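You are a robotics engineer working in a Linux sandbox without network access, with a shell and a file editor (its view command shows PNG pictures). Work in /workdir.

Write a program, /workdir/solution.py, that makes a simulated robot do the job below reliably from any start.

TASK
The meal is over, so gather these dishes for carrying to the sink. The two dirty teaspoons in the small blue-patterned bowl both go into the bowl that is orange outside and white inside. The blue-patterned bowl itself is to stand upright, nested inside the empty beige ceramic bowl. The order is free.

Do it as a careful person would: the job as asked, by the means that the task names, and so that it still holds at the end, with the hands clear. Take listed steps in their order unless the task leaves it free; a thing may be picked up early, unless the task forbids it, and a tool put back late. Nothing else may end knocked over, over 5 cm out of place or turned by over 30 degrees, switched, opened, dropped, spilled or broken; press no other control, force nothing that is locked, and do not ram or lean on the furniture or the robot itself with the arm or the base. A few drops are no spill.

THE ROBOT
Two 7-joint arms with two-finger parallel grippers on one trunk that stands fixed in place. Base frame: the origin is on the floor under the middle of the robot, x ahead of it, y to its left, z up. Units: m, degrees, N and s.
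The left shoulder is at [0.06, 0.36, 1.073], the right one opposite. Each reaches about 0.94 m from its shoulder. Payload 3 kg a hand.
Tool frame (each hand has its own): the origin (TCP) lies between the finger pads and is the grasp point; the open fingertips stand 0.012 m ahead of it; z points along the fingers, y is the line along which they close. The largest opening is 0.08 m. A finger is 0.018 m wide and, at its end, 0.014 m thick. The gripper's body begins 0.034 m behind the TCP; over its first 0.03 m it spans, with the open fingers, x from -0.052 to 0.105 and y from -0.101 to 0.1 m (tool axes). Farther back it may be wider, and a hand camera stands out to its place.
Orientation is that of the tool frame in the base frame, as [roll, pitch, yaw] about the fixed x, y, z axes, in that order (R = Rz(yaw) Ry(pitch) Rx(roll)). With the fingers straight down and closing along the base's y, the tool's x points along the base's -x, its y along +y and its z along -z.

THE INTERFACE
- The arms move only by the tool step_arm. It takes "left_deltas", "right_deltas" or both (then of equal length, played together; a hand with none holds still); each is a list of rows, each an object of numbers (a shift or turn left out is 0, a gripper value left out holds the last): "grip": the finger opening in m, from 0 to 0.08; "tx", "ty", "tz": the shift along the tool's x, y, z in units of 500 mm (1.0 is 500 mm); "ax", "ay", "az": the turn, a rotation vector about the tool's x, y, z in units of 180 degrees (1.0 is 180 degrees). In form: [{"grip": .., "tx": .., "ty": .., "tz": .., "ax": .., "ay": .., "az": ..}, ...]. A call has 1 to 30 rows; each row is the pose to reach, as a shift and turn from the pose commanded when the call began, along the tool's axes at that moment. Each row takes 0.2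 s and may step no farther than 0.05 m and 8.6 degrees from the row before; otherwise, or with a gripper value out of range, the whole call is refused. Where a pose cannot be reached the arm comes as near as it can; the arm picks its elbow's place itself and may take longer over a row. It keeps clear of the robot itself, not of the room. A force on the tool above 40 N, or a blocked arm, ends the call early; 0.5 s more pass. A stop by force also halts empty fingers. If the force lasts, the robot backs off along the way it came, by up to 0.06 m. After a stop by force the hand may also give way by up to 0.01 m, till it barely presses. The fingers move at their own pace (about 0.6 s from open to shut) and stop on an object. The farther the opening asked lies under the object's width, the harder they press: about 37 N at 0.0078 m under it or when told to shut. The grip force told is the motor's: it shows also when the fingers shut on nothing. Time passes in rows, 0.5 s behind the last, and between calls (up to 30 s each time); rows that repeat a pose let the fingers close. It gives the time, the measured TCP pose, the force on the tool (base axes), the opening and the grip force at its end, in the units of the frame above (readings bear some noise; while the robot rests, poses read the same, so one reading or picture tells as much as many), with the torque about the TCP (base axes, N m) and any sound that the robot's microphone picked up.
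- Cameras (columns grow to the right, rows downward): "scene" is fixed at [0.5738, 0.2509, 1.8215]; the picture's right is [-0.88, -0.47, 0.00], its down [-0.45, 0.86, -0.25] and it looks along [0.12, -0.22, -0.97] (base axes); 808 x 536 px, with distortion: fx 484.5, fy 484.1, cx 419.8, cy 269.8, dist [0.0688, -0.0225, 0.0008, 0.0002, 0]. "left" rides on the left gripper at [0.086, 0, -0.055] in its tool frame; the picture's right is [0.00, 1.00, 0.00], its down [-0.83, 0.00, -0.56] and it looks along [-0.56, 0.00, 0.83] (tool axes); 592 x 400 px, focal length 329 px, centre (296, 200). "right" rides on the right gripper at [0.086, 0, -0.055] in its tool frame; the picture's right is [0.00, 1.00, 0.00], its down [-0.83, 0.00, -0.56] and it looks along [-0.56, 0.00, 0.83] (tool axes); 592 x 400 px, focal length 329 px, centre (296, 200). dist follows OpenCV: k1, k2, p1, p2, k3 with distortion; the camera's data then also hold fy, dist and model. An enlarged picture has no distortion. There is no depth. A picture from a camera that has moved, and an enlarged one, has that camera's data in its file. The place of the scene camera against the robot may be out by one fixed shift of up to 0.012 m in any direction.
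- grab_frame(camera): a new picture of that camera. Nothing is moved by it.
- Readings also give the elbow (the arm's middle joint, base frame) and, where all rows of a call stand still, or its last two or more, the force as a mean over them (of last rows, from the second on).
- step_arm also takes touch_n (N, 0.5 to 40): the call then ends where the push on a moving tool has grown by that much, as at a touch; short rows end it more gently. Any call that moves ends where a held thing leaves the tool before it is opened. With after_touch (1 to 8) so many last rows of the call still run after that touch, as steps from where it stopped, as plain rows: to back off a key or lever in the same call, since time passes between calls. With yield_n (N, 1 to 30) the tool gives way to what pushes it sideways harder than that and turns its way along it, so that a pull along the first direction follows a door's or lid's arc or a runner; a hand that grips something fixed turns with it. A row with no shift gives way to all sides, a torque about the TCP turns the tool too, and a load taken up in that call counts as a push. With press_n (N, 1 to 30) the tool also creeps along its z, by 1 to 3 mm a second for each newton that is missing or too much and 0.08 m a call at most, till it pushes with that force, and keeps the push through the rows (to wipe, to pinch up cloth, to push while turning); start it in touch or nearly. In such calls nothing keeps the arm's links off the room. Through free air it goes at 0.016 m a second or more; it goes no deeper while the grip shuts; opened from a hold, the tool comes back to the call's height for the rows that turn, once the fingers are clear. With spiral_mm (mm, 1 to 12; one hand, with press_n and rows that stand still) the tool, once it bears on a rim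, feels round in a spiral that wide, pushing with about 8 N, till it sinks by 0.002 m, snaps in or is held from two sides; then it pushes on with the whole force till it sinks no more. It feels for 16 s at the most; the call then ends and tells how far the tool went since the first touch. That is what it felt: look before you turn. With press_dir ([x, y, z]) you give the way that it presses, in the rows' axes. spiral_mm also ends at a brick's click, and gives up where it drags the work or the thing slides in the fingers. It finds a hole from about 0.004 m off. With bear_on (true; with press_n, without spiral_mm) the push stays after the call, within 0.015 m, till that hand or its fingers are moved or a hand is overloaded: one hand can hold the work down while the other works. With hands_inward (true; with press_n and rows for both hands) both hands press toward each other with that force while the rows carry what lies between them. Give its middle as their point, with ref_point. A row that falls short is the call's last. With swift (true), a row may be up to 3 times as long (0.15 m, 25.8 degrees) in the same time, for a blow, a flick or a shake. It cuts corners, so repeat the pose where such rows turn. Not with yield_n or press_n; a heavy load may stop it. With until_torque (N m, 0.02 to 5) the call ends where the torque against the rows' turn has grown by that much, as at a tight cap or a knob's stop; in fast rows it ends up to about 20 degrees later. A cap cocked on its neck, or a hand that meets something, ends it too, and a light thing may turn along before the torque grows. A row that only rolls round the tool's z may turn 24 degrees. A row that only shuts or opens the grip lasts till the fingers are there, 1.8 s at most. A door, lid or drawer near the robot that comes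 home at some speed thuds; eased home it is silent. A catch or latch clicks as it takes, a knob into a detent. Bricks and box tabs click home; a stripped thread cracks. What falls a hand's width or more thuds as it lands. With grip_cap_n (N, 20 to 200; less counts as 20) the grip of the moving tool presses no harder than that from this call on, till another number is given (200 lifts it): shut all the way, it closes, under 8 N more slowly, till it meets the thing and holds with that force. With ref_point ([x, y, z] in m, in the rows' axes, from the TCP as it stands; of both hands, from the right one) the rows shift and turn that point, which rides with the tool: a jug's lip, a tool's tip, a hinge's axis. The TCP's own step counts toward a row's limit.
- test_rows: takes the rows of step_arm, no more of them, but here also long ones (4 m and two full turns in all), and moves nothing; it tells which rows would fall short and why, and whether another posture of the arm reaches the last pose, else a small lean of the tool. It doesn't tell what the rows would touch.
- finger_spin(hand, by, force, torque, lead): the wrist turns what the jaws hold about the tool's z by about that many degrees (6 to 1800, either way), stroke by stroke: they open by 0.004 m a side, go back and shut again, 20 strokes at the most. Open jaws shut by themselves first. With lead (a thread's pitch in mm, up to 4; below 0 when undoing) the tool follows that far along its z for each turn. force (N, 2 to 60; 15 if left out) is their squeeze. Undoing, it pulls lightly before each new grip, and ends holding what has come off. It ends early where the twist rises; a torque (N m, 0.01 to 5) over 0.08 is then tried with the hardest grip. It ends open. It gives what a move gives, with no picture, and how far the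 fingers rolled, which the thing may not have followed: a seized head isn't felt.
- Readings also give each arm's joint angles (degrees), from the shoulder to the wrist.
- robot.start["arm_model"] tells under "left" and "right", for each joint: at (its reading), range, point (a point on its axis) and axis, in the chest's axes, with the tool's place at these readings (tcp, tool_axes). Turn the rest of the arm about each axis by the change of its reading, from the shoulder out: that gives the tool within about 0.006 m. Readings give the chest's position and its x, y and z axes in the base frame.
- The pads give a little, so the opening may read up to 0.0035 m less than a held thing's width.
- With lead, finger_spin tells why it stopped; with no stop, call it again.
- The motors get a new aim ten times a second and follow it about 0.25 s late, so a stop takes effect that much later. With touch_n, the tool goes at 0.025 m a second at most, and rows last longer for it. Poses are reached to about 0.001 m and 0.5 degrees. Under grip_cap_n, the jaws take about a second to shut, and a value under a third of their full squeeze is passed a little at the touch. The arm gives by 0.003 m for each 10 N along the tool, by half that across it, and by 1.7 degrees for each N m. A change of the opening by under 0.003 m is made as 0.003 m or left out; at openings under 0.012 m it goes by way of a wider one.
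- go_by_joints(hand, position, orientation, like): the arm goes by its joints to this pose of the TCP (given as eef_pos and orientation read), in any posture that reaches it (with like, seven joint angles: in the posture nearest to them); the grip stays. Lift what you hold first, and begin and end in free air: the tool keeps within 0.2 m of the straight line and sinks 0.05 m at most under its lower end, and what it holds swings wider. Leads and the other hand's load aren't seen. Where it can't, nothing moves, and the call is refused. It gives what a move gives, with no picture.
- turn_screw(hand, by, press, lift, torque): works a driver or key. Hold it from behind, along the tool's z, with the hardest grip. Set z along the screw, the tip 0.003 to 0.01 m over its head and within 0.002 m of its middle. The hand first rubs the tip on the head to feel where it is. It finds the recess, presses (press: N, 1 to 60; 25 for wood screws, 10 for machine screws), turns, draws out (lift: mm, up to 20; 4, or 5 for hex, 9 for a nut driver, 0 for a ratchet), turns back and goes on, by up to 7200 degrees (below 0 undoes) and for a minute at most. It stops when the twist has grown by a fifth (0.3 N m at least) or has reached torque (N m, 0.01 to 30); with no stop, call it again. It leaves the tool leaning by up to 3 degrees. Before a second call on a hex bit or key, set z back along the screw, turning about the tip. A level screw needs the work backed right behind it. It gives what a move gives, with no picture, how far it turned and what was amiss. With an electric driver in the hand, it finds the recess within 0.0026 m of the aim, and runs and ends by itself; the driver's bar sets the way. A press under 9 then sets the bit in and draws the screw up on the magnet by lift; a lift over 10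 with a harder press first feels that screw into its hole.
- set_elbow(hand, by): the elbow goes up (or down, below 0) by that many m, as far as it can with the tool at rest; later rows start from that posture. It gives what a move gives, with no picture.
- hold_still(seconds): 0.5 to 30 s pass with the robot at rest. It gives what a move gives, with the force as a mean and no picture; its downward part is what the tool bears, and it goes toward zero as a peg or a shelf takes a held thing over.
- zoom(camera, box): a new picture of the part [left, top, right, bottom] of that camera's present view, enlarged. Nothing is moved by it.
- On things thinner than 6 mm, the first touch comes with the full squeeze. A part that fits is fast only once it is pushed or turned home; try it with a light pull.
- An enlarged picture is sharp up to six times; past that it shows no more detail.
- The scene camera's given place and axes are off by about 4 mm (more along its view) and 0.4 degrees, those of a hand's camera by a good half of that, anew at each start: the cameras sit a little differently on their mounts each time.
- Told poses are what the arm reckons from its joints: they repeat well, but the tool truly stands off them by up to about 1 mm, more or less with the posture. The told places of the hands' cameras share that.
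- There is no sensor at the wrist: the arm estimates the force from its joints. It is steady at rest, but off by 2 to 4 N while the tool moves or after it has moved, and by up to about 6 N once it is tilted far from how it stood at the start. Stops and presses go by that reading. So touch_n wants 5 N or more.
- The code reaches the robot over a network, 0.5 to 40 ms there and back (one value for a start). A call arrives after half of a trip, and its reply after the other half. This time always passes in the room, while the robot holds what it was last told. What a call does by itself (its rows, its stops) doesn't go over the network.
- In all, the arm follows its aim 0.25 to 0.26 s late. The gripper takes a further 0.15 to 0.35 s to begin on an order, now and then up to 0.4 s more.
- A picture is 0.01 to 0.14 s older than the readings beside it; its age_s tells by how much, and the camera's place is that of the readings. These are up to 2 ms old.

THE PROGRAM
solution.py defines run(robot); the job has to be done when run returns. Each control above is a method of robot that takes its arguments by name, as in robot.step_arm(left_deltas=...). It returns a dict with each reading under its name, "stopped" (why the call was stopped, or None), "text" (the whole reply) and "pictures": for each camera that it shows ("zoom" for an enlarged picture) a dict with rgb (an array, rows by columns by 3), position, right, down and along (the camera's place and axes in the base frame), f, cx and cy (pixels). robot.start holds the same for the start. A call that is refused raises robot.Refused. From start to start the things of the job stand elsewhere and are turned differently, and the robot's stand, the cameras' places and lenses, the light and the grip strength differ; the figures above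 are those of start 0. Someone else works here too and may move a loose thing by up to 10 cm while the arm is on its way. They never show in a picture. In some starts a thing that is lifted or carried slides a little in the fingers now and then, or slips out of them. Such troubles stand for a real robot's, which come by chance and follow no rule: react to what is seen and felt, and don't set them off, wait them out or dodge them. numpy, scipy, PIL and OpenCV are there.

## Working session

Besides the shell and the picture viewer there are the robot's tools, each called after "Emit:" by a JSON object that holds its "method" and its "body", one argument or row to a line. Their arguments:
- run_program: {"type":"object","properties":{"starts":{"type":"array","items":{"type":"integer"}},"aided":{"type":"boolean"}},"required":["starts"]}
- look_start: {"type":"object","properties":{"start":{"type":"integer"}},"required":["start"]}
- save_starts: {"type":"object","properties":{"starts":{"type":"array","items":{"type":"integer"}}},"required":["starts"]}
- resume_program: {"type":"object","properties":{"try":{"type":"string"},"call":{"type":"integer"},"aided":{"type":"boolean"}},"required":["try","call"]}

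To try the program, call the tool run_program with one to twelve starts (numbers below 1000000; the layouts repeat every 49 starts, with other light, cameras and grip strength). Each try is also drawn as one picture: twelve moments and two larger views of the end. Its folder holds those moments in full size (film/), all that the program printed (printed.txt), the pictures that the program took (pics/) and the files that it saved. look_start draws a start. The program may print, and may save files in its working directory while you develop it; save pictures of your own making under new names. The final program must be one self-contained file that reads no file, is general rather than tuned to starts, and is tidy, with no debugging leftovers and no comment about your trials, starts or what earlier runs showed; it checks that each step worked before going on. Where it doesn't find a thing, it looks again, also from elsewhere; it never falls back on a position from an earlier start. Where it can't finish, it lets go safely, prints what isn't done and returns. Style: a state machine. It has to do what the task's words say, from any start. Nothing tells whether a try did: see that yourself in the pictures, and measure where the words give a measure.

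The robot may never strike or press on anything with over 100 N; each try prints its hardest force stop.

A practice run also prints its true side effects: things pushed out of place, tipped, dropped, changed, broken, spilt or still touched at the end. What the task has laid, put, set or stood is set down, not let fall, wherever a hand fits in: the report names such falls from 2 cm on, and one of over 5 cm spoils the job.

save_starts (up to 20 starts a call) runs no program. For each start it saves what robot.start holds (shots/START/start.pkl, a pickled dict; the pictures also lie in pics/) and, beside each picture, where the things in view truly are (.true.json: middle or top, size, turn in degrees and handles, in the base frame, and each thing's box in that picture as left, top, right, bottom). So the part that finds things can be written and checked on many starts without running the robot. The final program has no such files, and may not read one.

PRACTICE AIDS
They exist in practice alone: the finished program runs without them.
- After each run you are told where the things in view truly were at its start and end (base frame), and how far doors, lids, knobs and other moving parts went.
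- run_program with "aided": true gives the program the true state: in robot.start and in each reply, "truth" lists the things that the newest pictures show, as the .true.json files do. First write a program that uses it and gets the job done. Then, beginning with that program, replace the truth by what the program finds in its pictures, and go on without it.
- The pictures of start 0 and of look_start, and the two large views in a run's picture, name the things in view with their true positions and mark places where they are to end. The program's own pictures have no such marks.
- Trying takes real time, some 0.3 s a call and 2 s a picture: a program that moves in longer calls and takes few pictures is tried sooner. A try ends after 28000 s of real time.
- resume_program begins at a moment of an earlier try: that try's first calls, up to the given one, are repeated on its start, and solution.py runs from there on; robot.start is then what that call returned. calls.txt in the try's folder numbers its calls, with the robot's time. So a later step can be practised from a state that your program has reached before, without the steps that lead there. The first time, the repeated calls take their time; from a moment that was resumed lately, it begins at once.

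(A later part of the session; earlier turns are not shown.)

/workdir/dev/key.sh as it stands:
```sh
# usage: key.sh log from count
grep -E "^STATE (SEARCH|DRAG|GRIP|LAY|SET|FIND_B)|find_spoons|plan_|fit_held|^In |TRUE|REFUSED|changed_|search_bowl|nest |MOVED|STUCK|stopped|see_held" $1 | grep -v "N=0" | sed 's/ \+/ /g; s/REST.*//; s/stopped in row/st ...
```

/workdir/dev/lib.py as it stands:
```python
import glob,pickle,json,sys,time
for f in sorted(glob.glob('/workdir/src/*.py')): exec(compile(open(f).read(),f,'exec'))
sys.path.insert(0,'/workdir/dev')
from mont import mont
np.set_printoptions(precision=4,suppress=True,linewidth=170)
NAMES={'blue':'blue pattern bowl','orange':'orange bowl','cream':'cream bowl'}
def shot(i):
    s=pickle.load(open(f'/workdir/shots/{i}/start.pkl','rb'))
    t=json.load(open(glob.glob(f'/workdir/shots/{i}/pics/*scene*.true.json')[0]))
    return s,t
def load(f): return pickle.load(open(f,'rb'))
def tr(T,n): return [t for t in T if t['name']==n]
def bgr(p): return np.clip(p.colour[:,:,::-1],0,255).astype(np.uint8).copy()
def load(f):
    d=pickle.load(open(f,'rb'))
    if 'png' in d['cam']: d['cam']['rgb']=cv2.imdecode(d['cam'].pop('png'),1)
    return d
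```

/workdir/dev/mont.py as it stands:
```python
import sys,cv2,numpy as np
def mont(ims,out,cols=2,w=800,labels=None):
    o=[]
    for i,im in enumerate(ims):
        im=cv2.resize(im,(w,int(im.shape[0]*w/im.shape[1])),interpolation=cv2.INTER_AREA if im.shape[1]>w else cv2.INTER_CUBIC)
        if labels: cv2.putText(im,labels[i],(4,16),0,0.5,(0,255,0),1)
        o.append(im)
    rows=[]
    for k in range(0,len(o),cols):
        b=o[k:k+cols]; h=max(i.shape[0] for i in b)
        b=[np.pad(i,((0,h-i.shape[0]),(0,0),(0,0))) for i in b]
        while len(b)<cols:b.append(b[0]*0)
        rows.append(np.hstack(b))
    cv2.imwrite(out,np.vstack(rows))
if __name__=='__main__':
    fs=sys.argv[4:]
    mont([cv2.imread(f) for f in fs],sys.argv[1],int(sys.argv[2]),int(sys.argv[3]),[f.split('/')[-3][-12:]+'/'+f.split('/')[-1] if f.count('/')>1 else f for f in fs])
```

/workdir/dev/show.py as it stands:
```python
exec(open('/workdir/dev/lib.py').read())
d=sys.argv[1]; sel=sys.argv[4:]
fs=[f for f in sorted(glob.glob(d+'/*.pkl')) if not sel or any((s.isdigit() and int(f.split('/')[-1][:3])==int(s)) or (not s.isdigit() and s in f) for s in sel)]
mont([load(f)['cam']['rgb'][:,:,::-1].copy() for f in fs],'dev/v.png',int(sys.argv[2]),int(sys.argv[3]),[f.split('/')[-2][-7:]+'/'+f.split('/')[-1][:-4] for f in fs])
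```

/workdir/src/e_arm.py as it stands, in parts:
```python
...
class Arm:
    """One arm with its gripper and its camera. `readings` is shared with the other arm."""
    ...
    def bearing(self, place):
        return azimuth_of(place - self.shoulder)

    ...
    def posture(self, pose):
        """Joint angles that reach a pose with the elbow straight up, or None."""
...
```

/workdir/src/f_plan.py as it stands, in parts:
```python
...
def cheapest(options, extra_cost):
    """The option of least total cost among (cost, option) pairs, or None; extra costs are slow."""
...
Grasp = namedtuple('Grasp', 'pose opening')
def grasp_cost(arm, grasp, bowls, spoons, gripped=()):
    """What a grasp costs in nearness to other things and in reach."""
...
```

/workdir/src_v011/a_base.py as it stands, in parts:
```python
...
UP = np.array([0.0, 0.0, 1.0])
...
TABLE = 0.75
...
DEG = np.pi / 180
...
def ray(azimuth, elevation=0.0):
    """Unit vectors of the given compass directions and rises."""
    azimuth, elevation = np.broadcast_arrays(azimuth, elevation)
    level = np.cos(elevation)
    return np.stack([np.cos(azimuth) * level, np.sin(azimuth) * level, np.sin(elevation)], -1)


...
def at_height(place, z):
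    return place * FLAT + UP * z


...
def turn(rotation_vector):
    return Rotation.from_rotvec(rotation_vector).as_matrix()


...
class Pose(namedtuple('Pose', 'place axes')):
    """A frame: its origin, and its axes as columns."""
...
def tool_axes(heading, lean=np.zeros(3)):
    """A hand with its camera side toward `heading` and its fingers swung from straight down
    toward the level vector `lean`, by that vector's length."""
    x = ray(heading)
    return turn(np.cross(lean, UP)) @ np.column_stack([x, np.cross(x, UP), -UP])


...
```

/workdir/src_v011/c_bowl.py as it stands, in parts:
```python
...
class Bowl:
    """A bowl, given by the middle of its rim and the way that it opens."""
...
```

Emit:
{"method": "run_program", "body": {
  "starts": [0,1,23,29,17,18],
  "aided": true
}}

```text
start 0: the program ran to its end; ended at 596 s after 343 calls; force stops 1, the hardest at 40 N; side effects: none; picture: runs/012_start0/film.png
truly, at the start (base frame, m): dirty teaspoon middle [0.816, -0.042, 0.79], turned -64.0 degrees; orange bowl middle [0.654, -0.293, 0.788], turned 95.0 degrees; dirty teaspoon middle [0.785, -0.041, 0.79], turned -104.0 degrees; blue pattern bowl middle [0.8, -0.01, 0.776], turned -90.0 degrees; cream bowl middle [0.72, 0.338, 0.776], turned -45.0 degrees
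truly, at the end (base frame, m): dirty teaspoon middle [0.646, -0.315, 0.792], turned -158.0 degrees; orange bowl middle [0.654, -0.293, 0.788], turned 95.0 degrees; dirty teaspoon middle [0.69, -0.137, 0.757], turned -144.0 degrees; blue pattern bowl middle [0.8, -0.01, 0.776], turned -90.0 degrees; cream bowl middle [0.72, 0.338, 0.776], turned -45.0 degrees
In LAY_SPOON, TEST drop at 0.45.
In DRAG_SPOON, the right hand was held up on its way.
In GRIP_SPOON, the right hand was held up on its way.
In GRIP_SPOON, the right hand was held up on its way.
In GRIP_SPOON, the right hand was held up on its way.
In GRIP_SPOON, the right hand was held up on its way.
In GRIP_SPOON, the right hand was held up on its way.
In GRIP_SPOON, the right hand was held up on its way.
In GRIP_SPOON, the right hand was held up on its way.
In GRIP_SPOON, the right hand was held up on its way.
In GRIP_SPOON, the right hand was held up on its way.
Not done: 1 of the 2 teaspoons seen in the orange bowl.
Not done: the blue bowl is not seen nested in the beige bowl.
real 794 robot 595.3 pics 160

start 1: the program ran to its end; ended at 378 s after 237 calls; force stops 0; side effects: none; picture: runs/012_start1/film.png
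truly, at the start (base frame, m): dirty teaspoon middle [0.816, -0.092, 0.79], turned -64.0 degrees; orange bowl middle [0.746, -0.27, 0.788], turned -174.0 degrees; dirty teaspoon middle [0.785, -0.091, 0.79], turned -104.0 degrees; blue pattern bowl middle [0.8, -0.06, 0.776], turned -90.0 degrees; cream bowl middle [0.633, 0.215, 0.776], turned 9.0 degrees
truly, at the end (base frame, m): dirty teaspoon middle [0.74, -0.29, 0.792], turned -150.0 degrees; orange bowl middle [0.746, -0.27, 0.788], turned -174.0 degrees; dirty teaspoon middle [0.721, -0.272, 0.793], turned -128.0 degrees; blue pattern bowl middle [0.761, 0.01, 0.776], turned -89.0 degrees; cream bowl middle [0.633, 0.215, 0.776], turned 9.0 degrees
In LAY_SPOON, TEST drop at 0.00.
In GRIP_BOWL, the blue bowl is out of sight.
In LAY_SPOON, TEST drop at 0.12.
Not done: the blue bowl is not seen nested in the beige bowl.
real 521 robot 378.2 pics 102

start 23: the program ran to its end; ended at 316 s after 197 calls; force stops 0; side effects: none; picture: runs/012_start23/film.png
truly, at the start (base frame, m): dirty teaspoon middle [0.866, -0.042, 0.79], turned -64.0 degrees; orange bowl middle [0.686, -0.187, 0.788], turned -93.0 degrees; dirty teaspoon middle [0.835, -0.041, 0.79], turned -104.0 degrees; blue pattern bowl middle [0.85, -0.01, 0.776], turned -90.0 degrees; cream bowl middle [0.716, 0.193, 0.776], turned 1.0 degrees; rice crumb middle [0.9, -0.198, 0.753], turned 50.0 degrees
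truly, at the end (base frame, m): dirty teaspoon middle [0.679, -0.195, 0.785], turned -149.0 degrees; orange bowl middle [0.686, -0.187, 0.788], turned -93.0 degrees; dirty teaspoon middle [0.667, -0.192, 0.791], turned -109.0 degrees; blue pattern bowl middle [0.945, 0.005, 0.776], turned -90.0 degrees; cream bowl middle [0.716, 0.193, 0.776], turned 1.0 degrees
In LAY_SPOON, TEST drop at 0.53.
In GRIP_BOWL, the blue bowl is out of reach.
In LAY_SPOON, TEST drop at 0.06.
Not done: the blue bowl is not seen nested in the beige bowl.
real 523 robot 315.8 pics 88

start 29: the program ran to its end; ended at 213 s after 143 calls; force stops 0; side effects: none; picture: runs/012_start29/film.png
truly, at the start (base frame, m): dirty teaspoon middle [0.866, -0.092, 0.79], turned -64.0 degrees; orange bowl middle [0.72, -0.256, 0.788], turned -3.0 degrees; dirty teaspoon middle [0.835, -0.091, 0.79], turned -104.0 degrees; blue pattern bowl middle [0.85, -0.06, 0.776], turned -90.0 degrees; cream bowl middle [0.689, 0.179, 0.776], turned -103.0 degrees; rice crumb middle [0.9, -0.248, 0.753], turned 50.0 degrees; rice crumb middle [0.912, -0.226, 0.753], turned -90.0 degrees
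truly, at the end (base frame, m): dirty teaspoon middle [0.712, -0.275, 0.797], turned -144.0 degrees; orange bowl middle [0.72, -0.256, 0.788], turned -3.0 degrees; dirty teaspoon middle [0.698, -0.259, 0.792], turned -131.0 degrees; blue pattern bowl middle [0.849, -0.06, 0.776], turned -91.0 degrees; cream bowl middle [0.689, 0.179, 0.776], turned -103.0 degrees
In LAY_SPOON, TEST drop at 0.00.
In LAY_SPOON, TEST drop at 0.11.
Not done: the blue bowl is not seen nested in the beige bowl.
real 272 robot 213.4 pics 61

start 17: the program ran to its end; ended at 199 s after 138 calls; force stops 0; side effects: none; picture: runs/012_start17/film.png
truly, at the start (base frame, m): dirty teaspoon middle [0.866, -0.092, 0.79], turned -64.0 degrees; orange bowl middle [0.688, -0.207, 0.788], turned -97.0 degrees; dirty teaspoon middle [0.835, -0.091, 0.79], turned -104.0 degrees; blue pattern bowl middle [0.85, -0.06, 0.776], turned -90.0 degrees; cream bowl middle [0.74, 0.277, 0.776], turned -137.0 degrees; rice crumb middle [0.9, -0.248, 0.753], turned 50.0 degrees; rice crumb middle [0.912, -0.226, 0.753], turned -90.0 degrees; rice crumb middle [0.907, -0.182, 0.753], turned 120.0 degrees
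truly, at the end (base frame, m): dirty teaspoon middle [0.644, -0.19, 0.799], turned 153.0 degrees; orange bowl middle [0.688, -0.207, 0.788], turned -97.0 degrees; dirty teaspoon middle [0.682, -0.232, 0.792], turned -151.0 degrees; blue pattern bowl middle [0.85, -0.06, 0.776], turned -90.0 degrees; cream bowl middle [0.74, 0.277, 0.776], turned -137.0 degrees
In LAY_SPOON, TEST drop at 0.13.
In LAY_SPOON, TEST drop at 0.11.
In LAY_SPOON, the held thing slipped out of the fingers.
Not done: the blue bowl is not seen nested in the beige bowl.
real 245 robot 198.9 pics 60

start 18: the program ran to its end; ended at 244 s after 159 calls; force stops 0; side effects: none; picture: runs/012_start18/film.png
truly, at the start (base frame, m): dirty teaspoon middle [0.816, -0.092, 0.79], turned -64.0 degrees; orange bowl middle [0.658, -0.286, 0.788], turned 126.0 degrees; dirty teaspoon middle [0.785, -0.091, 0.79], turned -104.0 degrees; blue pattern bowl middle [0.8, -0.06, 0.776], turned -90.0 degrees; cream bowl middle [0.63, 0.078, 0.776], turned -75.0 degrees
truly, at the end (base frame, m): dirty teaspoon middle [0.653, -0.303, 0.788], turned -160.0 degrees; orange bowl middle [0.658, -0.286, 0.788], turned 126.0 degrees; dirty teaspoon middle [0.643, -0.283, 0.786], turned -148.0 degrees; blue pattern bowl middle [0.8, -0.06, 0.776], turned -90.0 degrees; cream bowl middle [0.63, 0.078, 0.776], turned -75.0 degrees
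In LAY_SPOON, TEST drop at 0.55.
In LAY_SPOON, TEST drop at 0.00.
Not done: the blue bowl is not seen nested in the beige bowl.
real 332 robot 244.2 pics 69
```

```bash
cd /workdir; grep -n -A12 "STATE DRAG" runs/012_start0/log.txt | cut -c1-260 | head -40; grep -n -B6 "^In GRIP" runs/012_start0/log.txt | cut -c1-260 | head -30
```

```text
96:STATE DRAG_SPOON
97-    [41] plan_dragging 3.6s [ 0.756  -0.1507  0.7709] hd 20 lean [14.  5. -0.] [-0.07    0.1212  0.    ]
98-  c92 go_b right t142.3 [0.7368, -0.1564, 0.9597] [15, 27, 2, 102, 0, 36, -184] F [0.5, -0.8, 0.2] w 0.0197  
99-  c93 step right t144.0 [0.7438, -0.1545, 0.8193] [15, 43, 2, 99, 0, 23, -184] F [1.8, -0.6, 0.0] w 0.0  
100-  c94 step right t146.1 [0.7554, -0.1508, 0.7857] [16, 48, 1, 95, -1, 22, -183] F [1.4, -1.2, -0.6] w 0.0  
101-  c95 step right t148.6 [0.7561, -0.1514, 0.774] [15, 50, 2, 94, -1, 21, -183] F [2.4, -1.5, -0.5] w 0.0 stopped in row 10 (right hand): the force on the tool changed by as much as was asked; the 
102-  c96 step right t151.7 [0.7234, -0.093, 0.7739] [22, 48, 0, 97, -3, 19, -176] F [-1.4, -0.2, 5.2] w 0.0 stopped in row 14 (right hand): the force on the tool passed its limit at 40 N (the readin 
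103-In DRAG_SPOON, the right hand was held up on its way.
104-STATE RECOVER
105-STATE SURVEY
106-  c97 step right t153.9 [0.7047, -0.1024, 0.9596] [20, 25, 2, 105, -3, 34, -176] F [0.9, -0.4, -2.0] w 0.0  
107-  c98 go_b right t157.7 [0.4407, -0.2315, 1.2473] [13, -38, 0, 133, 13, 69, -42] F [2.1, 0.6, -0.9] w 0.0  
108-    [42] find_bowls 0.6s {'blue': '[ 0.796 -0.014  0.803] err 6', 'cream': '[0.714 0.336 0.801] err 6', 'orange': '[ 0.648 -0.302  0.825] err 11'}
126-  c120 go_b right t193.0 [0.624, -0.1825, 0.9784] [25, 15, -1, 114, -30, 58, -66] F [1.3, -0.7, 2.0] w 0.0  
127-    [54] find_spoons 5.4s N=1 [0.49 0.82] [ 0.6902 -0.1378  0.7581] [-143.    4.  176.] err [-72. -54.  -0.] 142 REST [0.09 0.05]
128-STATE GRIP_SPOON
129-    [54] plan_spoon_grasp 1.2s [ 0.6743 -0.1497  0.766 ] hd -143 lean [-29. -22.  -0.] open 0.036
130-  c122 go_b right t200.7 [0.6554, -0.1564, 0.96] [23, 46, -2, 64, -8, 105, -15] F [0.1, -2.7, 0.1] w 0.0  
131-  c123 step right t202.4 [0.6955, -0.1324, 0.845] [23, 78, -2, 24, -7, 113, -16] F [-0.8, -3.0, 1.5] w 0.036  
132:In GRIP_SPOON, the right hand was held up on its way.
--
155-  c147 go_b right t243.6 [0.6227, -0.1833, 0.9785] [26, 15, -2, 114, -30, 58, -67] F [-0.8, -0.8, -0.2] w 0.036  
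156-    [67] find_spoons 4.0s N=1 [0.53 0.86] [ 0.6901 -0.1376  0.7584] [-143.    5.  180.] err [-72. -54.   0.] 142 REST [0.11 0.04]
157-STATE GRIP_SPOON
158-    [67] plan_spoon_grasp 0.4s [ 0.6741 -0.1496  0.766 ] hd -143 lean [-29. -22.  -0.] open 0.036
159-  c149 go_b right t250.3 [0.6547, -0.1556, 0.9599] [23, 46, -2, 64, -8, 105, -15] F [-0.4, -3.4, 2.4] w 0.036  
160-  c150 step right t252.2 [0.6952, -0.1325, 0.8438] [23, 79, -2, 22, -7, 114, -15] F [0.7, -2.4, 0.8] w 0.036  
161:In GRIP_SPOON, the right hand was held up on its way.
--
184-  c174 go_b right t291.5 [0.6237, -0.1836, 0.9787] [25, 15, -1, 114, -30, 58, -66] F [-0.7, -2.8, 0.7] w 0.036  
185-    [80] find_spoons 4.2s N=1 [0.54 0.85] [ 0.6901 -0.1377  0.7571] [-143.    4.  180.] err [-72. -54.  -2.] 142 REST [0.25 0.38]
186-STATE GRIP_SPOON
187-    [80] plan_spoon_grasp 0.4s [ 0.6741 -0.1497  0.766 ] hd -143 lean [-29. -22.  -0.] open 0.036
188-  c176 go_b right t298.2 [0.6549, -0.1558, 0.9598] [23, 46, -1, 64, -8, 104, -15] F [0.1, -3.3, 0.0] w 0.036  
189-  c177 step right t300.1 [0.6955, -0.132, 0.839] [24, 76, -3, 27, -6, 111, -16] F [0.2, -2.5, 0.5] w 0.036  
190:In GRIP_SPOON, the right hand was held up on its way.
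--
213-  c201 go_b right t339.8 [0.6209, -0.1839, 0.9776] [25, 15, -2, 114, -30, 58, -66] F [0.7, -1.3, 0.3] w 0.036  
214-    [93] find_spoons 4.0s N=1 [0.53 0.84] [ 0.6901 -0.1377  0.7579] [-143.    4.  181.] err [-72. -54.  -1.] 142 REST [0.14 0.04]
215-STATE GRIP_SPOON
216-    [93] plan_spoon_grasp 0.4s [ 0.6741 -0.1498  0.766 ] hd -143 lean [-29. -22.  -0.] open 0.036
217-  c203 go_b right t346.1 [0.6555, -0.1567, 0.96] [22, 46, 0, 64, -9, 104, -15] F [-0.6, -2.1, 1.7] w 0.036  
218-  c204 step right t347.8 [0.6947, -0.1325, 0.842] [23, 74, 0, 31, -8, 110, -15] F [-0.1, -2.3, 0.9] w 0.036  
```

```bash
cd /workdir && sh dev/key.sh runs/012_start1/log.txt 1 50; echo; sh dev/key.sh runs/012_start23/log.txt 1 50
```

```text
 [9] find_spoons 4.1s N=2 [0.59 0.68] [ 0.7856 -0.0917 0.7931] [-104. 23. 0.] err [ 0. -1. 2.] 5 | [0.47 0.68] [ 0.8168 -0.0917 0.7925] [-64. 25. -11.] err [ 1. -1. -0.] 7 
STATE GRIP_SPOON
 [9] plan_spoon_grasp 0.3s [ 0.7753 -0.1318 0.8105] hd -104 lean [ 0. 0. -0.] open 0.036
In LAY_SPOON, TEST drop at 0.00.
 [21] find_spoons 3.3s N=2 [0.55 0.72] [ 0.8182 -0.091 0.7899] [-66. 27. -10.] err [ 1. -1. 1.] 2 | [0.56 0.52] [ 0.7657 -0.0977 0.7974] [-112. 33. -10.] err [ 0. -1. 0.] 3 
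STATE GRIP_SPOON
 [21] plan_spoon_grasp 4.1s None
 [21] plan_better_place 0.0s [0.761 0.0083 0.803 ]
STATE FIND_BOWL
 [25] find_spoons 3.6s N=2 [0.6 0.62] [ 0.8183 -0.0906 0.7928] [-66. 28. -4.] err [ 1. -0. 4.] 5 | [0.59 0.56] [ 0.766 -0.0974 0.7993] [-112. 33. -10.] err [ 1. -1. 3.] 4 
STATE GRIP_BOWL
 [25] plan_bowl_grasp 0.1s [ 0.7489 -0.0388 0.792 ] hd -113 lean [15. -6. -0.] open 0.035
 [26] has_moved STUCK 0.23 0.26 0.11 0.13
In GRIP_BOWL, the blue bowl is out of sight.
 [35] find_spoons 5.1s N=2 [0.58 0.67] [ 0.8183 -0.0904 0.7923] [-66. 28. -2.] err [ 1. -0. 4.] 4 | [0.57 0.57] [ 0.7658 -0.098 0.7981] [-112. 33. -10.] err [ 1. -1. 1.] 3 
STATE GRIP_SPOON
 [35] plan_spoon_grasp 0.8s [ 0.8374 -0.1341 0.8176] hd -65 lean [ 3. 1. -0.] open 0.036
STATE LAY_SPOON
 [41] fit_held_spoon 1.1s ('0.74 pitch 26 (exp 28) [ 0.0556 -0.0038] roll 0', ('miderr', array([-1., -1., 1.])))
 [41] plan_laying 0.4s [ 0.7125 -0.3092 0.849 ] hd -149 lean [-15. -9. -0.]
 [47] find_spoons 10.8s N=1 [0.56 0.78] [ 0.7379 -0.2906 0.7904] [-151. 30. 6.] err [-3. -1. -2.] 4 
 [51] find_spoons 8.0s N=1 [0.61 0.61] [ 0.7732 -0.0927 0.7947] [-110. 29. -7.] err [ 1. -1. 3.] 5 
STATE GRIP_SPOON
 [51] plan_spoon_grasp 0.3s [ 0.7599 -0.13 0.8162] hd -110 lean [ 0. 0. -0.] open 0.036
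In LAY_SPOON, TEST drop at 0.12.
 [59] find_spoons 7.0s N=1 [0.55 0.81] [ 0.7382 -0.2907 0.7922] [-150. 31. 6.] err [-2. -1. -0.] 2 
 [63] find_spoons 7.1s N=1 [0.64 0.79] [ 0.76 -0.1453 0.7578] [-174. -3. -1.] err [ 0. -0. -1.] 9 
STATE GRIP_SPOON
 [63] plan_spoon_grasp 0.4s None
STATE DRAG_SPOON
 [63] plan_dragging 2.0s None
 [63] plan_better_place 0.0s [0.7604 0.0089 0.803 ]
STATE FIND_BOWL
 [67] find_spoons 7.7s N=1 [0.6 0.78] [ 0.7606 -0.1462 0.756 ] [-174. -4. -2.] err [ 1. -1. -3.] 8 
STATE GRIP_BOWL
 [67] plan_bowl_grasp 0.0s [ 0.7451 -0.0674 0.792 ] hd -83 lean [16. 2. -0.] open 0.035
STATE SET_BOWL
 TRUE-MOVE blue [0.798, -0.059, 0.805] 1
 [71] see_held_bowl tilt 0.8 seen 2.3 err [ 1. -1. 0.] m 0.45 0.43
 [71] plan_setting 0.0s [0.7053 0.0022 0.7914] hd -83 lean [17. 2. -0.]
 c158 step right t244.7 [0.7056, 0.0025, 0.7918] [31, 50, -2, 91, -13, 24, -55] F [-0.5, -1.2, 0.0] w 0.0042 stop 8 (right hand): the force on the tool changed by as much as was asked; the 
 TRUE-MOVE blue [0.761, 0.01, 0.776] 0
STATE SEARCH_TABLE
 [76] changed_places 0.0s [array([ 0.807 , -0.0912]), array([0.735 , 0.0858]), array([ 0.921 , -0.2862])]
 [79] find_spoons 4.0s N=1 [0.75 0.79] [ 0.7604 -0.1464 0.7543] [-174. -4. -0.] err [ 0. -1. -5.] 8 
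STATE GRIP_SPOON
 [79] plan_spoon_grasp 0.5s None
STATE DRAG_SPOON
 [79] plan_dragging 2.2s [ 0.7047 -0.1518 0.772 ] hd -80 lean [ 7. -39. -0.] [-0.14 0. 0. ]
 c181 step right t290.6 [0.7052, -0.1515, 0.7711] [28, 55, -1, 81, -42, 65, -48] F [-1.7, -2.6, 1.6] w 0.0 stop 11 (right hand): the force on the tool changed by as much as was asked; the 
STATE SEARCH_TABLE

 [9] find_spoons 5.8s N=2 [0.47 0.59] [ 0.836 -0.0411 0.7905] [-105. 22. -3.] err [ 0. -0. -1.] 3 | [0.45 0.61] [ 0.867 -0.0413 0.7925] [-64. 26. -15.] err [ 1. -0. 0.] 7 
STATE GRIP_SPOON
 [9] plan_spoon_grasp 0.3s [ 0.8254 -0.0813 0.8077] hd -102 lean [ 7. -2. -0.] open 0.036
In LAY_SPOON, TEST drop at 0.53.
 [21] find_spoons 6.1s N=2 [0.47 0.64] [ 0.868 -0.0421 0.7917] [-64. 27. 2.] err [ 2. -0. 2.] 4 | [0.61 0.7 ] [ 0.8209 -0.0991 0.7538] [16. -3. 2.] err [ 2. -0. -9.] 14 
STATE GRIP_SPOON
 [21] plan_spoon_grasp 1.9s [ 0.8854 -0.0783 0.8119] hd -54 lean [29. 3. -0.] open 0.036
STATE LAY_SPOON
 [27] fit_held_spoon 0.9s ('0.73 pitch 15 (exp 15) [0.0475 0.0038] roll 270', ('miderr', array([ 2., -6., -5.])))
 [27] plan_laying 0.3s [ 0.6533 -0.2257 0.8418] hd -150 lean [-25. -15. -0.]
 [33] find_spoons 6.4s N=1 [0.53 0.62] [ 0.6775 -0.1964 0.7837] [-150. 24. 172.] err [-72. -43. -2.] 131 
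 [37] find_spoons 9.9s N=1 [0.6 0.75] [ 0.8209 -0.0993 0.7546] [16. -3. 2.] err [ 2. -0. -9.] 13 
STATE GRIP_SPOON
 [37] plan_spoon_grasp 0.5s None
STATE DRAG_SPOON
 [37] plan_dragging 2.5s None
 [37] plan_better_place 0.0s [0.7447 0.0179 0.803 ]
STATE FIND_BOWL
 [41] find_spoons 11.4s N=1 [0.6 0.75] [ 0.8209 -0.0994 0.7529] [16. -4. 3.] err [ 2. -1. -10.] 15 
STATE GRIP_BOWL
 [41] plan_bowl_grasp 0.1s [ 0.7955 -0.0189 0.792 ] hd -81 lean [16. 2. -0.] open 0.035
 TRUE-MOVE blue [0.945, 0.005, 0.776] 0
 [43] has_moved blue MOVED [0.9464 0.0046 0.803 ] err 1 m 0.12 0.56 0.22 0.20
STATE FIND_BOWL
STATE GRIP_BOWL
 [47] plan_bowl_grasp 1.5s None
In GRIP_BOWL, the blue bowl is out of reach.
 [52] find_spoons 8.7s N=1 [0.5 0.62] [ 0.6778 -0.1967 0.7848] [-150. 26. 172.] err [-71. -43. 0.] 130 
STATE SEARCH_TABLE
 [57] changed_places 0.0s [array([0.8395, 0.0041]), array([1.0375, 0.0041])]
 [60] find_spoons 4.3s N=1 [0.62 0.8 ] [ 0.8211 -0.0986 0.7535] [16. -3. 3.] err [ 2. 0. -9.] 14 
STATE GRIP_SPOON
 [60] plan_spoon_grasp 0.3s [ 0.8643 -0.0862 0.7656] hd 16 lean [23. 7. -0.] open 0.036
In LAY_SPOON, TEST drop at 0.06.
 [68] find_spoons 5.5s N=1 [0.55 0.61] [ 0.6775 -0.1966 0.7837] [-150. 25. 173.] err [-72. -43. -1.] 131 
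STATE SEARCH_TABLE
 [73] changed_places 0.0s [array([0.8367, 0.0042]), array([1.0377, 0.0072])]
 [76] find_spoons 3.9s N=1 [0.51 0.76] [ 0.7952 -0.0135 0.754 ] [ 23. 5. 191.] err [84. 34. -3.] 143 
STATE GRIP_SPOON
 [76] plan_spoon_grasp 0.3s [0.8365 0.0037 0.7656] hd 23 lean [22. 9. -0.] open 0.036
STATE LAY_SPOON
 [82] fit_held_spoon 0.9s ('0.62 pitch 5 (exp -18) [ 0.0473 -0.0077] roll 180', ('miderr', array([-0., -1., -2.])))
 [82] plan_laying 0.5s [ 0.6531 -0.2258 0.8385] hd -110 lean [-11. -31. -0.]
 [88] find_spoons 3.1s N=2 [0.45 0.47] [ 0.6657 -0.1947 0.7895] [-108. 29. 177.] err [-26. -77. -2.] 126 | [0.5 0.48] [ 0.6779 -0.1964 0.7847] [-150. 25. 176.] err [-37. -62. -10.] 122 
```

```bash
cd /workdir && grep -n -i "40 N" -r runs/012_start0/calls.txt runs/012_start0/printed.txt | cut -c1-600; sed -n 94,97p runs/012_start0/calls.txt | cut -c1-300; cat > /tmp/q.py <<'E'
exec(open('/workdir/dev/lib.py').read())
import types
s,t=shot(23); robot=types.SimpleNamespace(start=s); A=[Arm(robot,h,dict(s)) for h in ('left','right')]
def plan(arm,bowl,pitches,depth=0.011):
    options=[]
    for swing, lean, pitch, flip in product(range(-90, 91, 15), (16, 24, 32, 38, 10), pitches, (1,-1)):
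        inward = arm.bearing(bowl.rim) + swing * DEG
        axes = tool_axes(inward + flip*arm.side * np.pi / 2, ray(inward) * lean * DEG) @ turn([0,pitch*DEG,0])
        place = bowl.rim - (ray(inward) * 0.056 + UP * depth)
        cost = ((swing) / 30) ** 2 + ((lean - 16) / 5) ** 2 + (pitch/10)**2+(flip<0)*2
        options.append((cost, (Grasp(Pose(place, axes), 0.02),swing,lean,pitch,flip)))
    r=cheapest(options, lambda g: grasp_cost(arm, g[0], [], [], [bowl]))
    return r and r[1:]
for arm in A:
  for d in (0.88,0.9,0.92,0.94,0.96,0.98,1.0):
    b=Bowl('blue',at_height(arm.shoulder+ray(-arm.side*20*DEG)*d,TABLE+0.053))
    print(arm.hand,d,b.rim,plan(arm,b,(0,)),plan(arm,b,range(-45,46,15)),plan(arm,b,range(-45,46,15),0.006),flush=True)
E
python3 /tmp/q.py
```

```text
94 146.1 s step_arm
95 148.6 s step_arm
96 151.7 s step_arm
97 153.9 s step_arm
left 0.88 [0.8867 0.0589 0.803 ] (0, 16, 0, 1) (0, 16, 0, 1) (0, 16, 0, 1)
left 0.9 [0.9055 0.0521 0.803 ] (0, 16, 0, 1) (0, 16, 0, 1) (0, 16, 0, 1)
left 0.92 [0.9243 0.0452 0.803 ] (0, 24, 0, 1) (0, 24, 0, 1) (0, 24, 0, 1)
left 0.94 [0.9431 0.0384 0.803 ] None None (15, 38, 0, 1)
left 0.96 [0.9619 0.0316 0.803 ] None None None
left 0.98 [0.9807 0.0247 0.803 ] None None None
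left 1.0 [0.9995 0.0179 0.803 ] None None None
right 0.88 [ 0.8867 -0.0591  0.803 ] (0, 16, 0, 1) (0, 16, 0, 1) (0, 16, 0, 1)
right 0.9 [ 0.9055 -0.0523  0.803 ] (0, 16, 0, 1) (0, 16, 0, 1) (0, 16, 0, 1)
right 0.92 [ 0.9243 -0.0454  0.803 ] (0, 24, 0, 1) (0, 24, 0, 1) (0, 24, 0, 1)
right 0.94 [ 0.9431 -0.0386  0.803 ] None None (-15, 38, 0, 1)
right 0.96 [ 0.9619 -0.0318  0.803 ] None None None
right 0.98 [ 0.9807 -0.0249  0.803 ] None None None
right 1.0 [ 0.9995 -0.0181  0.803 ] None None None
```

```bash
cd /workdir && cat > /tmp/q.py <<'E'
exec(open('/workdir/dev/lib.py').read())
import types
s,t=shot(23); robot=types.SimpleNamespace(start=s); arm=Arm(robot,'left',dict(s))
m=s['arm_model']['left']; print(np.array(m['point']),np.array(m['axis']),np.array(m['range']),m['at'],m['tcp'],sep='\n')
for lim in (41,30,20):
  arm.limits[3,0]=lim*DEG
  for z in (0.792,0.96):
    out=[]
    for L in (0,16,24,32,40,50,60):
        d=0.7
        while arm.posture(Pose(at_height(arm.shoulder+ray(-20*DEG)*d,z),tool_axes(70*DEG,ray(-20*DEG)*L*DEG))) is not None: d+=0.005
        out.append((L,round(d,3)))
    print(lim,z,out)
E
python3 /tmp/q.py
```

```text
[[ 0.06    0.36    0.    ]
 [ 0.06    0.36    0.    ]
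 [-0.0143  0.3815  0.3064]
 [ 0.0584  0.348   0.3264]
 [ 0.4147  0.1895  0.2792]
 [ 0.4147  0.1895  0.2792]
 [ 0.4954  0.1544  0.1723]]
[[ 0.      0.     -1.    ]
 [ 0.2783  0.9605  0.    ]
 [ 0.2351 -0.0681 -0.9696]
 [ 0.4102  0.9113  0.0354]
 [-0.8668  0.3775  0.3258]
 [ 0.3993  0.9168  0.0003]
 [-0.0008  0.      1.    ]]
[[-164.  164.]
 [ -99.   99.]
 [-164.  164.]
 [   6.  174.]
 [-164.  164.]
 [ -33.  179.]
 [-209.  119.]]
[16.16, -14.17, 8.32, 123.05, 2.13, 70.95, 23.54]
[0.4955, 0.1544, 0.0723]
41 0.792 [(0, 0.8), (16, 0.85), (24, 0.7), (32, 0.7), (40, 0.7), (50, 0.7), (60, 0.7)]
41 0.96 [(0, 0.8), (16, 0.855), (24, 0.88), (32, 0.9), (40, 0.7), (50, 0.7), (60, 0.7)]
30 0.792 [(0, 0.805), (16, 0.855), (24, 0.7), (32, 0.7), (40, 0.7), (50, 0.7), (60, 0.7)]
30 0.96 [(0, 0.805), (16, 0.86), (24, 0.885), (32, 0.905), (40, 0.7), (50, 0.7), (60, 0.7)]
20 0.792 [(0, 0.805), (16, 0.855), (24, 0.7), (32, 0.7), (40, 0.7), (50, 0.7), (60, 0.7)]
20 0.96 [(0, 0.805), (16, 0.86), (24, 0.885), (32, 0.905), (40, 0.7), (50, 0.7), (60, 0.7)]
```

```bash
cd /workdir && cat > /tmp/q.py <<'E'
exec(open('/workdir/dev/lib.py').read())
import types
s,t=shot(23); robot=types.SimpleNamespace(start=s); arm=Arm(robot,'left',dict(s))
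for lim in (41,33):
  arm.limits[3,0]=lim*DEG
  for z in (0.792,0.86,0.96):
    out=[]
    for L in (0,16,24,32,40,50,60):
        ok=[d for d in np.arange(0.7,1.0,0.005) if arm.posture(Pose(at_height(arm.shoulder+ray(-20*DEG)*d,z),tool_axes(70*DEG,ray(-20*DEG)*L*DEG))) is not None]
        out.append((L,round(min(ok),3),round(max(ok),3)) if ok else None)
    print(lim,z,[tuple(map(float,o)) for o in out if o])
E
python3 /tmp/q.py
```

```text
41 0.792 [(0.0, 0.7, 0.795), (16.0, 0.7, 0.845), (24.0, 0.73, 0.865), (32.0, 0.81, 0.88), (40.0, 0.87, 0.89)]
41 0.86 [(0.0, 0.7, 0.8), (16.0, 0.7, 0.85), (24.0, 0.7, 0.875), (32.0, 0.785, 0.89), (40.0, 0.86, 0.905)]
41 0.96 [(0.0, 0.7, 0.795), (16.0, 0.7, 0.85), (24.0, 0.7, 0.875), (32.0, 0.7, 0.895), (40.0, 0.815, 0.91), (50.0, 0.9, 0.925)]
33 0.792 [(0.0, 0.7, 0.8), (16.0, 0.7, 0.85), (24.0, 0.73, 0.87), (32.0, 0.81, 0.885), (40.0, 0.87, 0.895)]
33 0.86 [(0.0, 0.7, 0.805), (16.0, 0.7, 0.855), (24.0, 0.7, 0.88), (32.0, 0.785, 0.895), (40.0, 0.86, 0.91), (50.0, 0.915, 0.915)]
33 0.96 [(0.0, 0.7, 0.8), (16.0, 0.7, 0.855), (24.0, 0.7, 0.88), (32.0, 0.7, 0.9), (40.0, 0.815, 0.915), (50.0, 0.9, 0.93)]
```

```bash
cd /workdir && cp solution.py /tmp/sol_keep.py && cat src/*.py > solution.py && cat >> solution.py <<'E'

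def run(robot):
    r = robot.start
    print(r['right_eef_pos'], r['right_orientation'])
    pose = Pose(np.array(r['right_eef_pos']), Rotation.from_euler('xyz', r['right_orientation'], degrees=True).as_matrix())
    for k in range(4):
        rows = [dict(zip(('tx','ty','tz'), (np.array([-0.07,0.1212,0])*j/24 @ pose.axes / 0.5).tolist())) for j in range(1,7)]
        r = robot.step_arm(right_deltas=rows, press_n=6, press_dir=(-UP @ pose.axes).tolist())
        print(r['right_eef_pos'], r['right_ft_force'], r['right_moment'], r['stopped'])
        robot.zoom(camera='left', box=[150,100,450,300])
        if r['stopped']: break
E
```

```text
(no output)
```

Emit:
{"method": "resume_program", "body": {
  "try": "012_start0",
  "call": 95,
  "aided": true
}}

```text
start 0: the program ran to its end; ended at 150 s after 2 calls; force stops 1, the hardest at 40 N; side effects: used teaspoon is still touched; picture: runs/013_start0/film.png
truly, at the start (base frame, m): dirty teaspoon middle [0.816, -0.042, 0.79], turned -64.0 degrees; orange bowl middle [0.654, -0.293, 0.788], turned 95.0 degrees; dirty teaspoon middle [0.785, -0.041, 0.79], turned -104.0 degrees; blue pattern bowl middle [0.8, -0.01, 0.776], turned -90.0 degrees; cream bowl middle [0.72, 0.338, 0.776], turned -45.0 degrees
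truly, at the end (base frame, m): dirty teaspoon middle [0.646, -0.315, 0.792], turned -158.0 degrees; orange bowl middle [0.654, -0.293, 0.788], turned 95.0 degrees; dirty teaspoon middle [0.702, -0.166, 0.757], turned -153.0 degrees; blue pattern bowl middle [0.8, -0.01, 0.776], turned -90.0 degrees; cream bowl middle [0.72, 0.338, 0.776], turned -45.0 degrees; rice crumb middle [0.862, -0.176, 0.753], turned -90.0 degrees; rice crumb middle [0.89, -0.152, 0.753], turned -20.0 degrees; dirty spoon middle [1.03, -0.261, 0.766], turned 0.0 degrees; swirl plate middle [1.01, -0.292, 0.761], turned -90.0 degrees; drinking glass middle [1.124, -0.021, 0.805], turned -90.0 degrees; plastic tumbler middle [1.117, 0.076, 0.805], turned -90.0 degrees; flower mug middle [1.084, 0.164, 0.798], turned 73.0 degrees
[0.7563, -0.1511, 0.774] [179.9, -15.3, 20.2]
[0.7514, -0.1434, 0.7743] [1.9, -2.0, -1.1] [0.23, 0.23, 0.11] stopped in row 4 (right hand): the force on the tool passed its limit at 40 N (the readings are from after the stop); the commanded pose is now the measured one
```

```bash
cd /workdir && ls runs/013_start0 runs/013_start0/pics; sh dev/key.sh runs/012_start0/log.txt 1 16; python3 dev/show.py runs/012_start0 2 800 39 40 41 54
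```

```text
runs/013_start0:
calls.txt
film
film.png
pics
printed.txt
solution.py

runs/013_start0/pics:
115_zoom.json
115_zoom.png
 [9] find_spoons 4.7s N=2 [0.59 0.61] [ 0.7848 -0.0403 0.7912] [-105. 22. -2.] err [-1. 0. 0.] 3 | [0.52 0.65] [ 0.8158 -0.0402 0.7924] [-64. 25. -10.] err [ 0. 1. -0.] 7 
STATE GRIP_SPOON
 [9] plan_spoon_grasp 0.4s [ 0.7743 -0.0806 0.8085] hd -105 lean [ 0. 0. -0.] open 0.036
In LAY_SPOON, TEST drop at 0.45.
 [21] find_spoons 7.5s N=1 [0.56 0.66] [ 0.8162 -0.0411 0.7916] [-64. 27. -2.] err [0. 1. 2.] 3 
STATE GRIP_SPOON
 [21] plan_spoon_grasp 0.6s [ 0.8339 -0.0772 0.8117] hd -61 lean [12. -7. -0.] open 0.036
STATE LAY_SPOON
 [27] fit_held_spoon 0.9s ('0.61 pitch 15 (exp 14) [ 0.0454 -0.002 ] roll 0', ('miderr', array([ 0., 0., -0.])))
 [27] plan_laying 0.3s [ 0.6156 -0.3278 0.8316] hd -158 lean [-21. -8. -0.]
 [33] find_spoons 5.9s N=1 [0.54 0.71] [ 0.6466 -0.3158 0.7915] [-158. 30. 4.] err [ 0. -1. -1.] 2 
STATE SEARCH_TABLE
 [38] changed_places 0.0s [array([ 0.6731, -0.1967]), array([ 0.8441, -0.1097]), array([ 0.6581, -0.4337])]
 [41] find_spoons 9.8s N=1 [0.51 0.75] [ 0.7068 -0.1722 0.7579] [-151. 5. 189.] err [-78. -43. -0.] 142 
STATE GRIP_SPOON
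 [41] plan_spoon_grasp 1.0s None
STATE DRAG_SPOON
```

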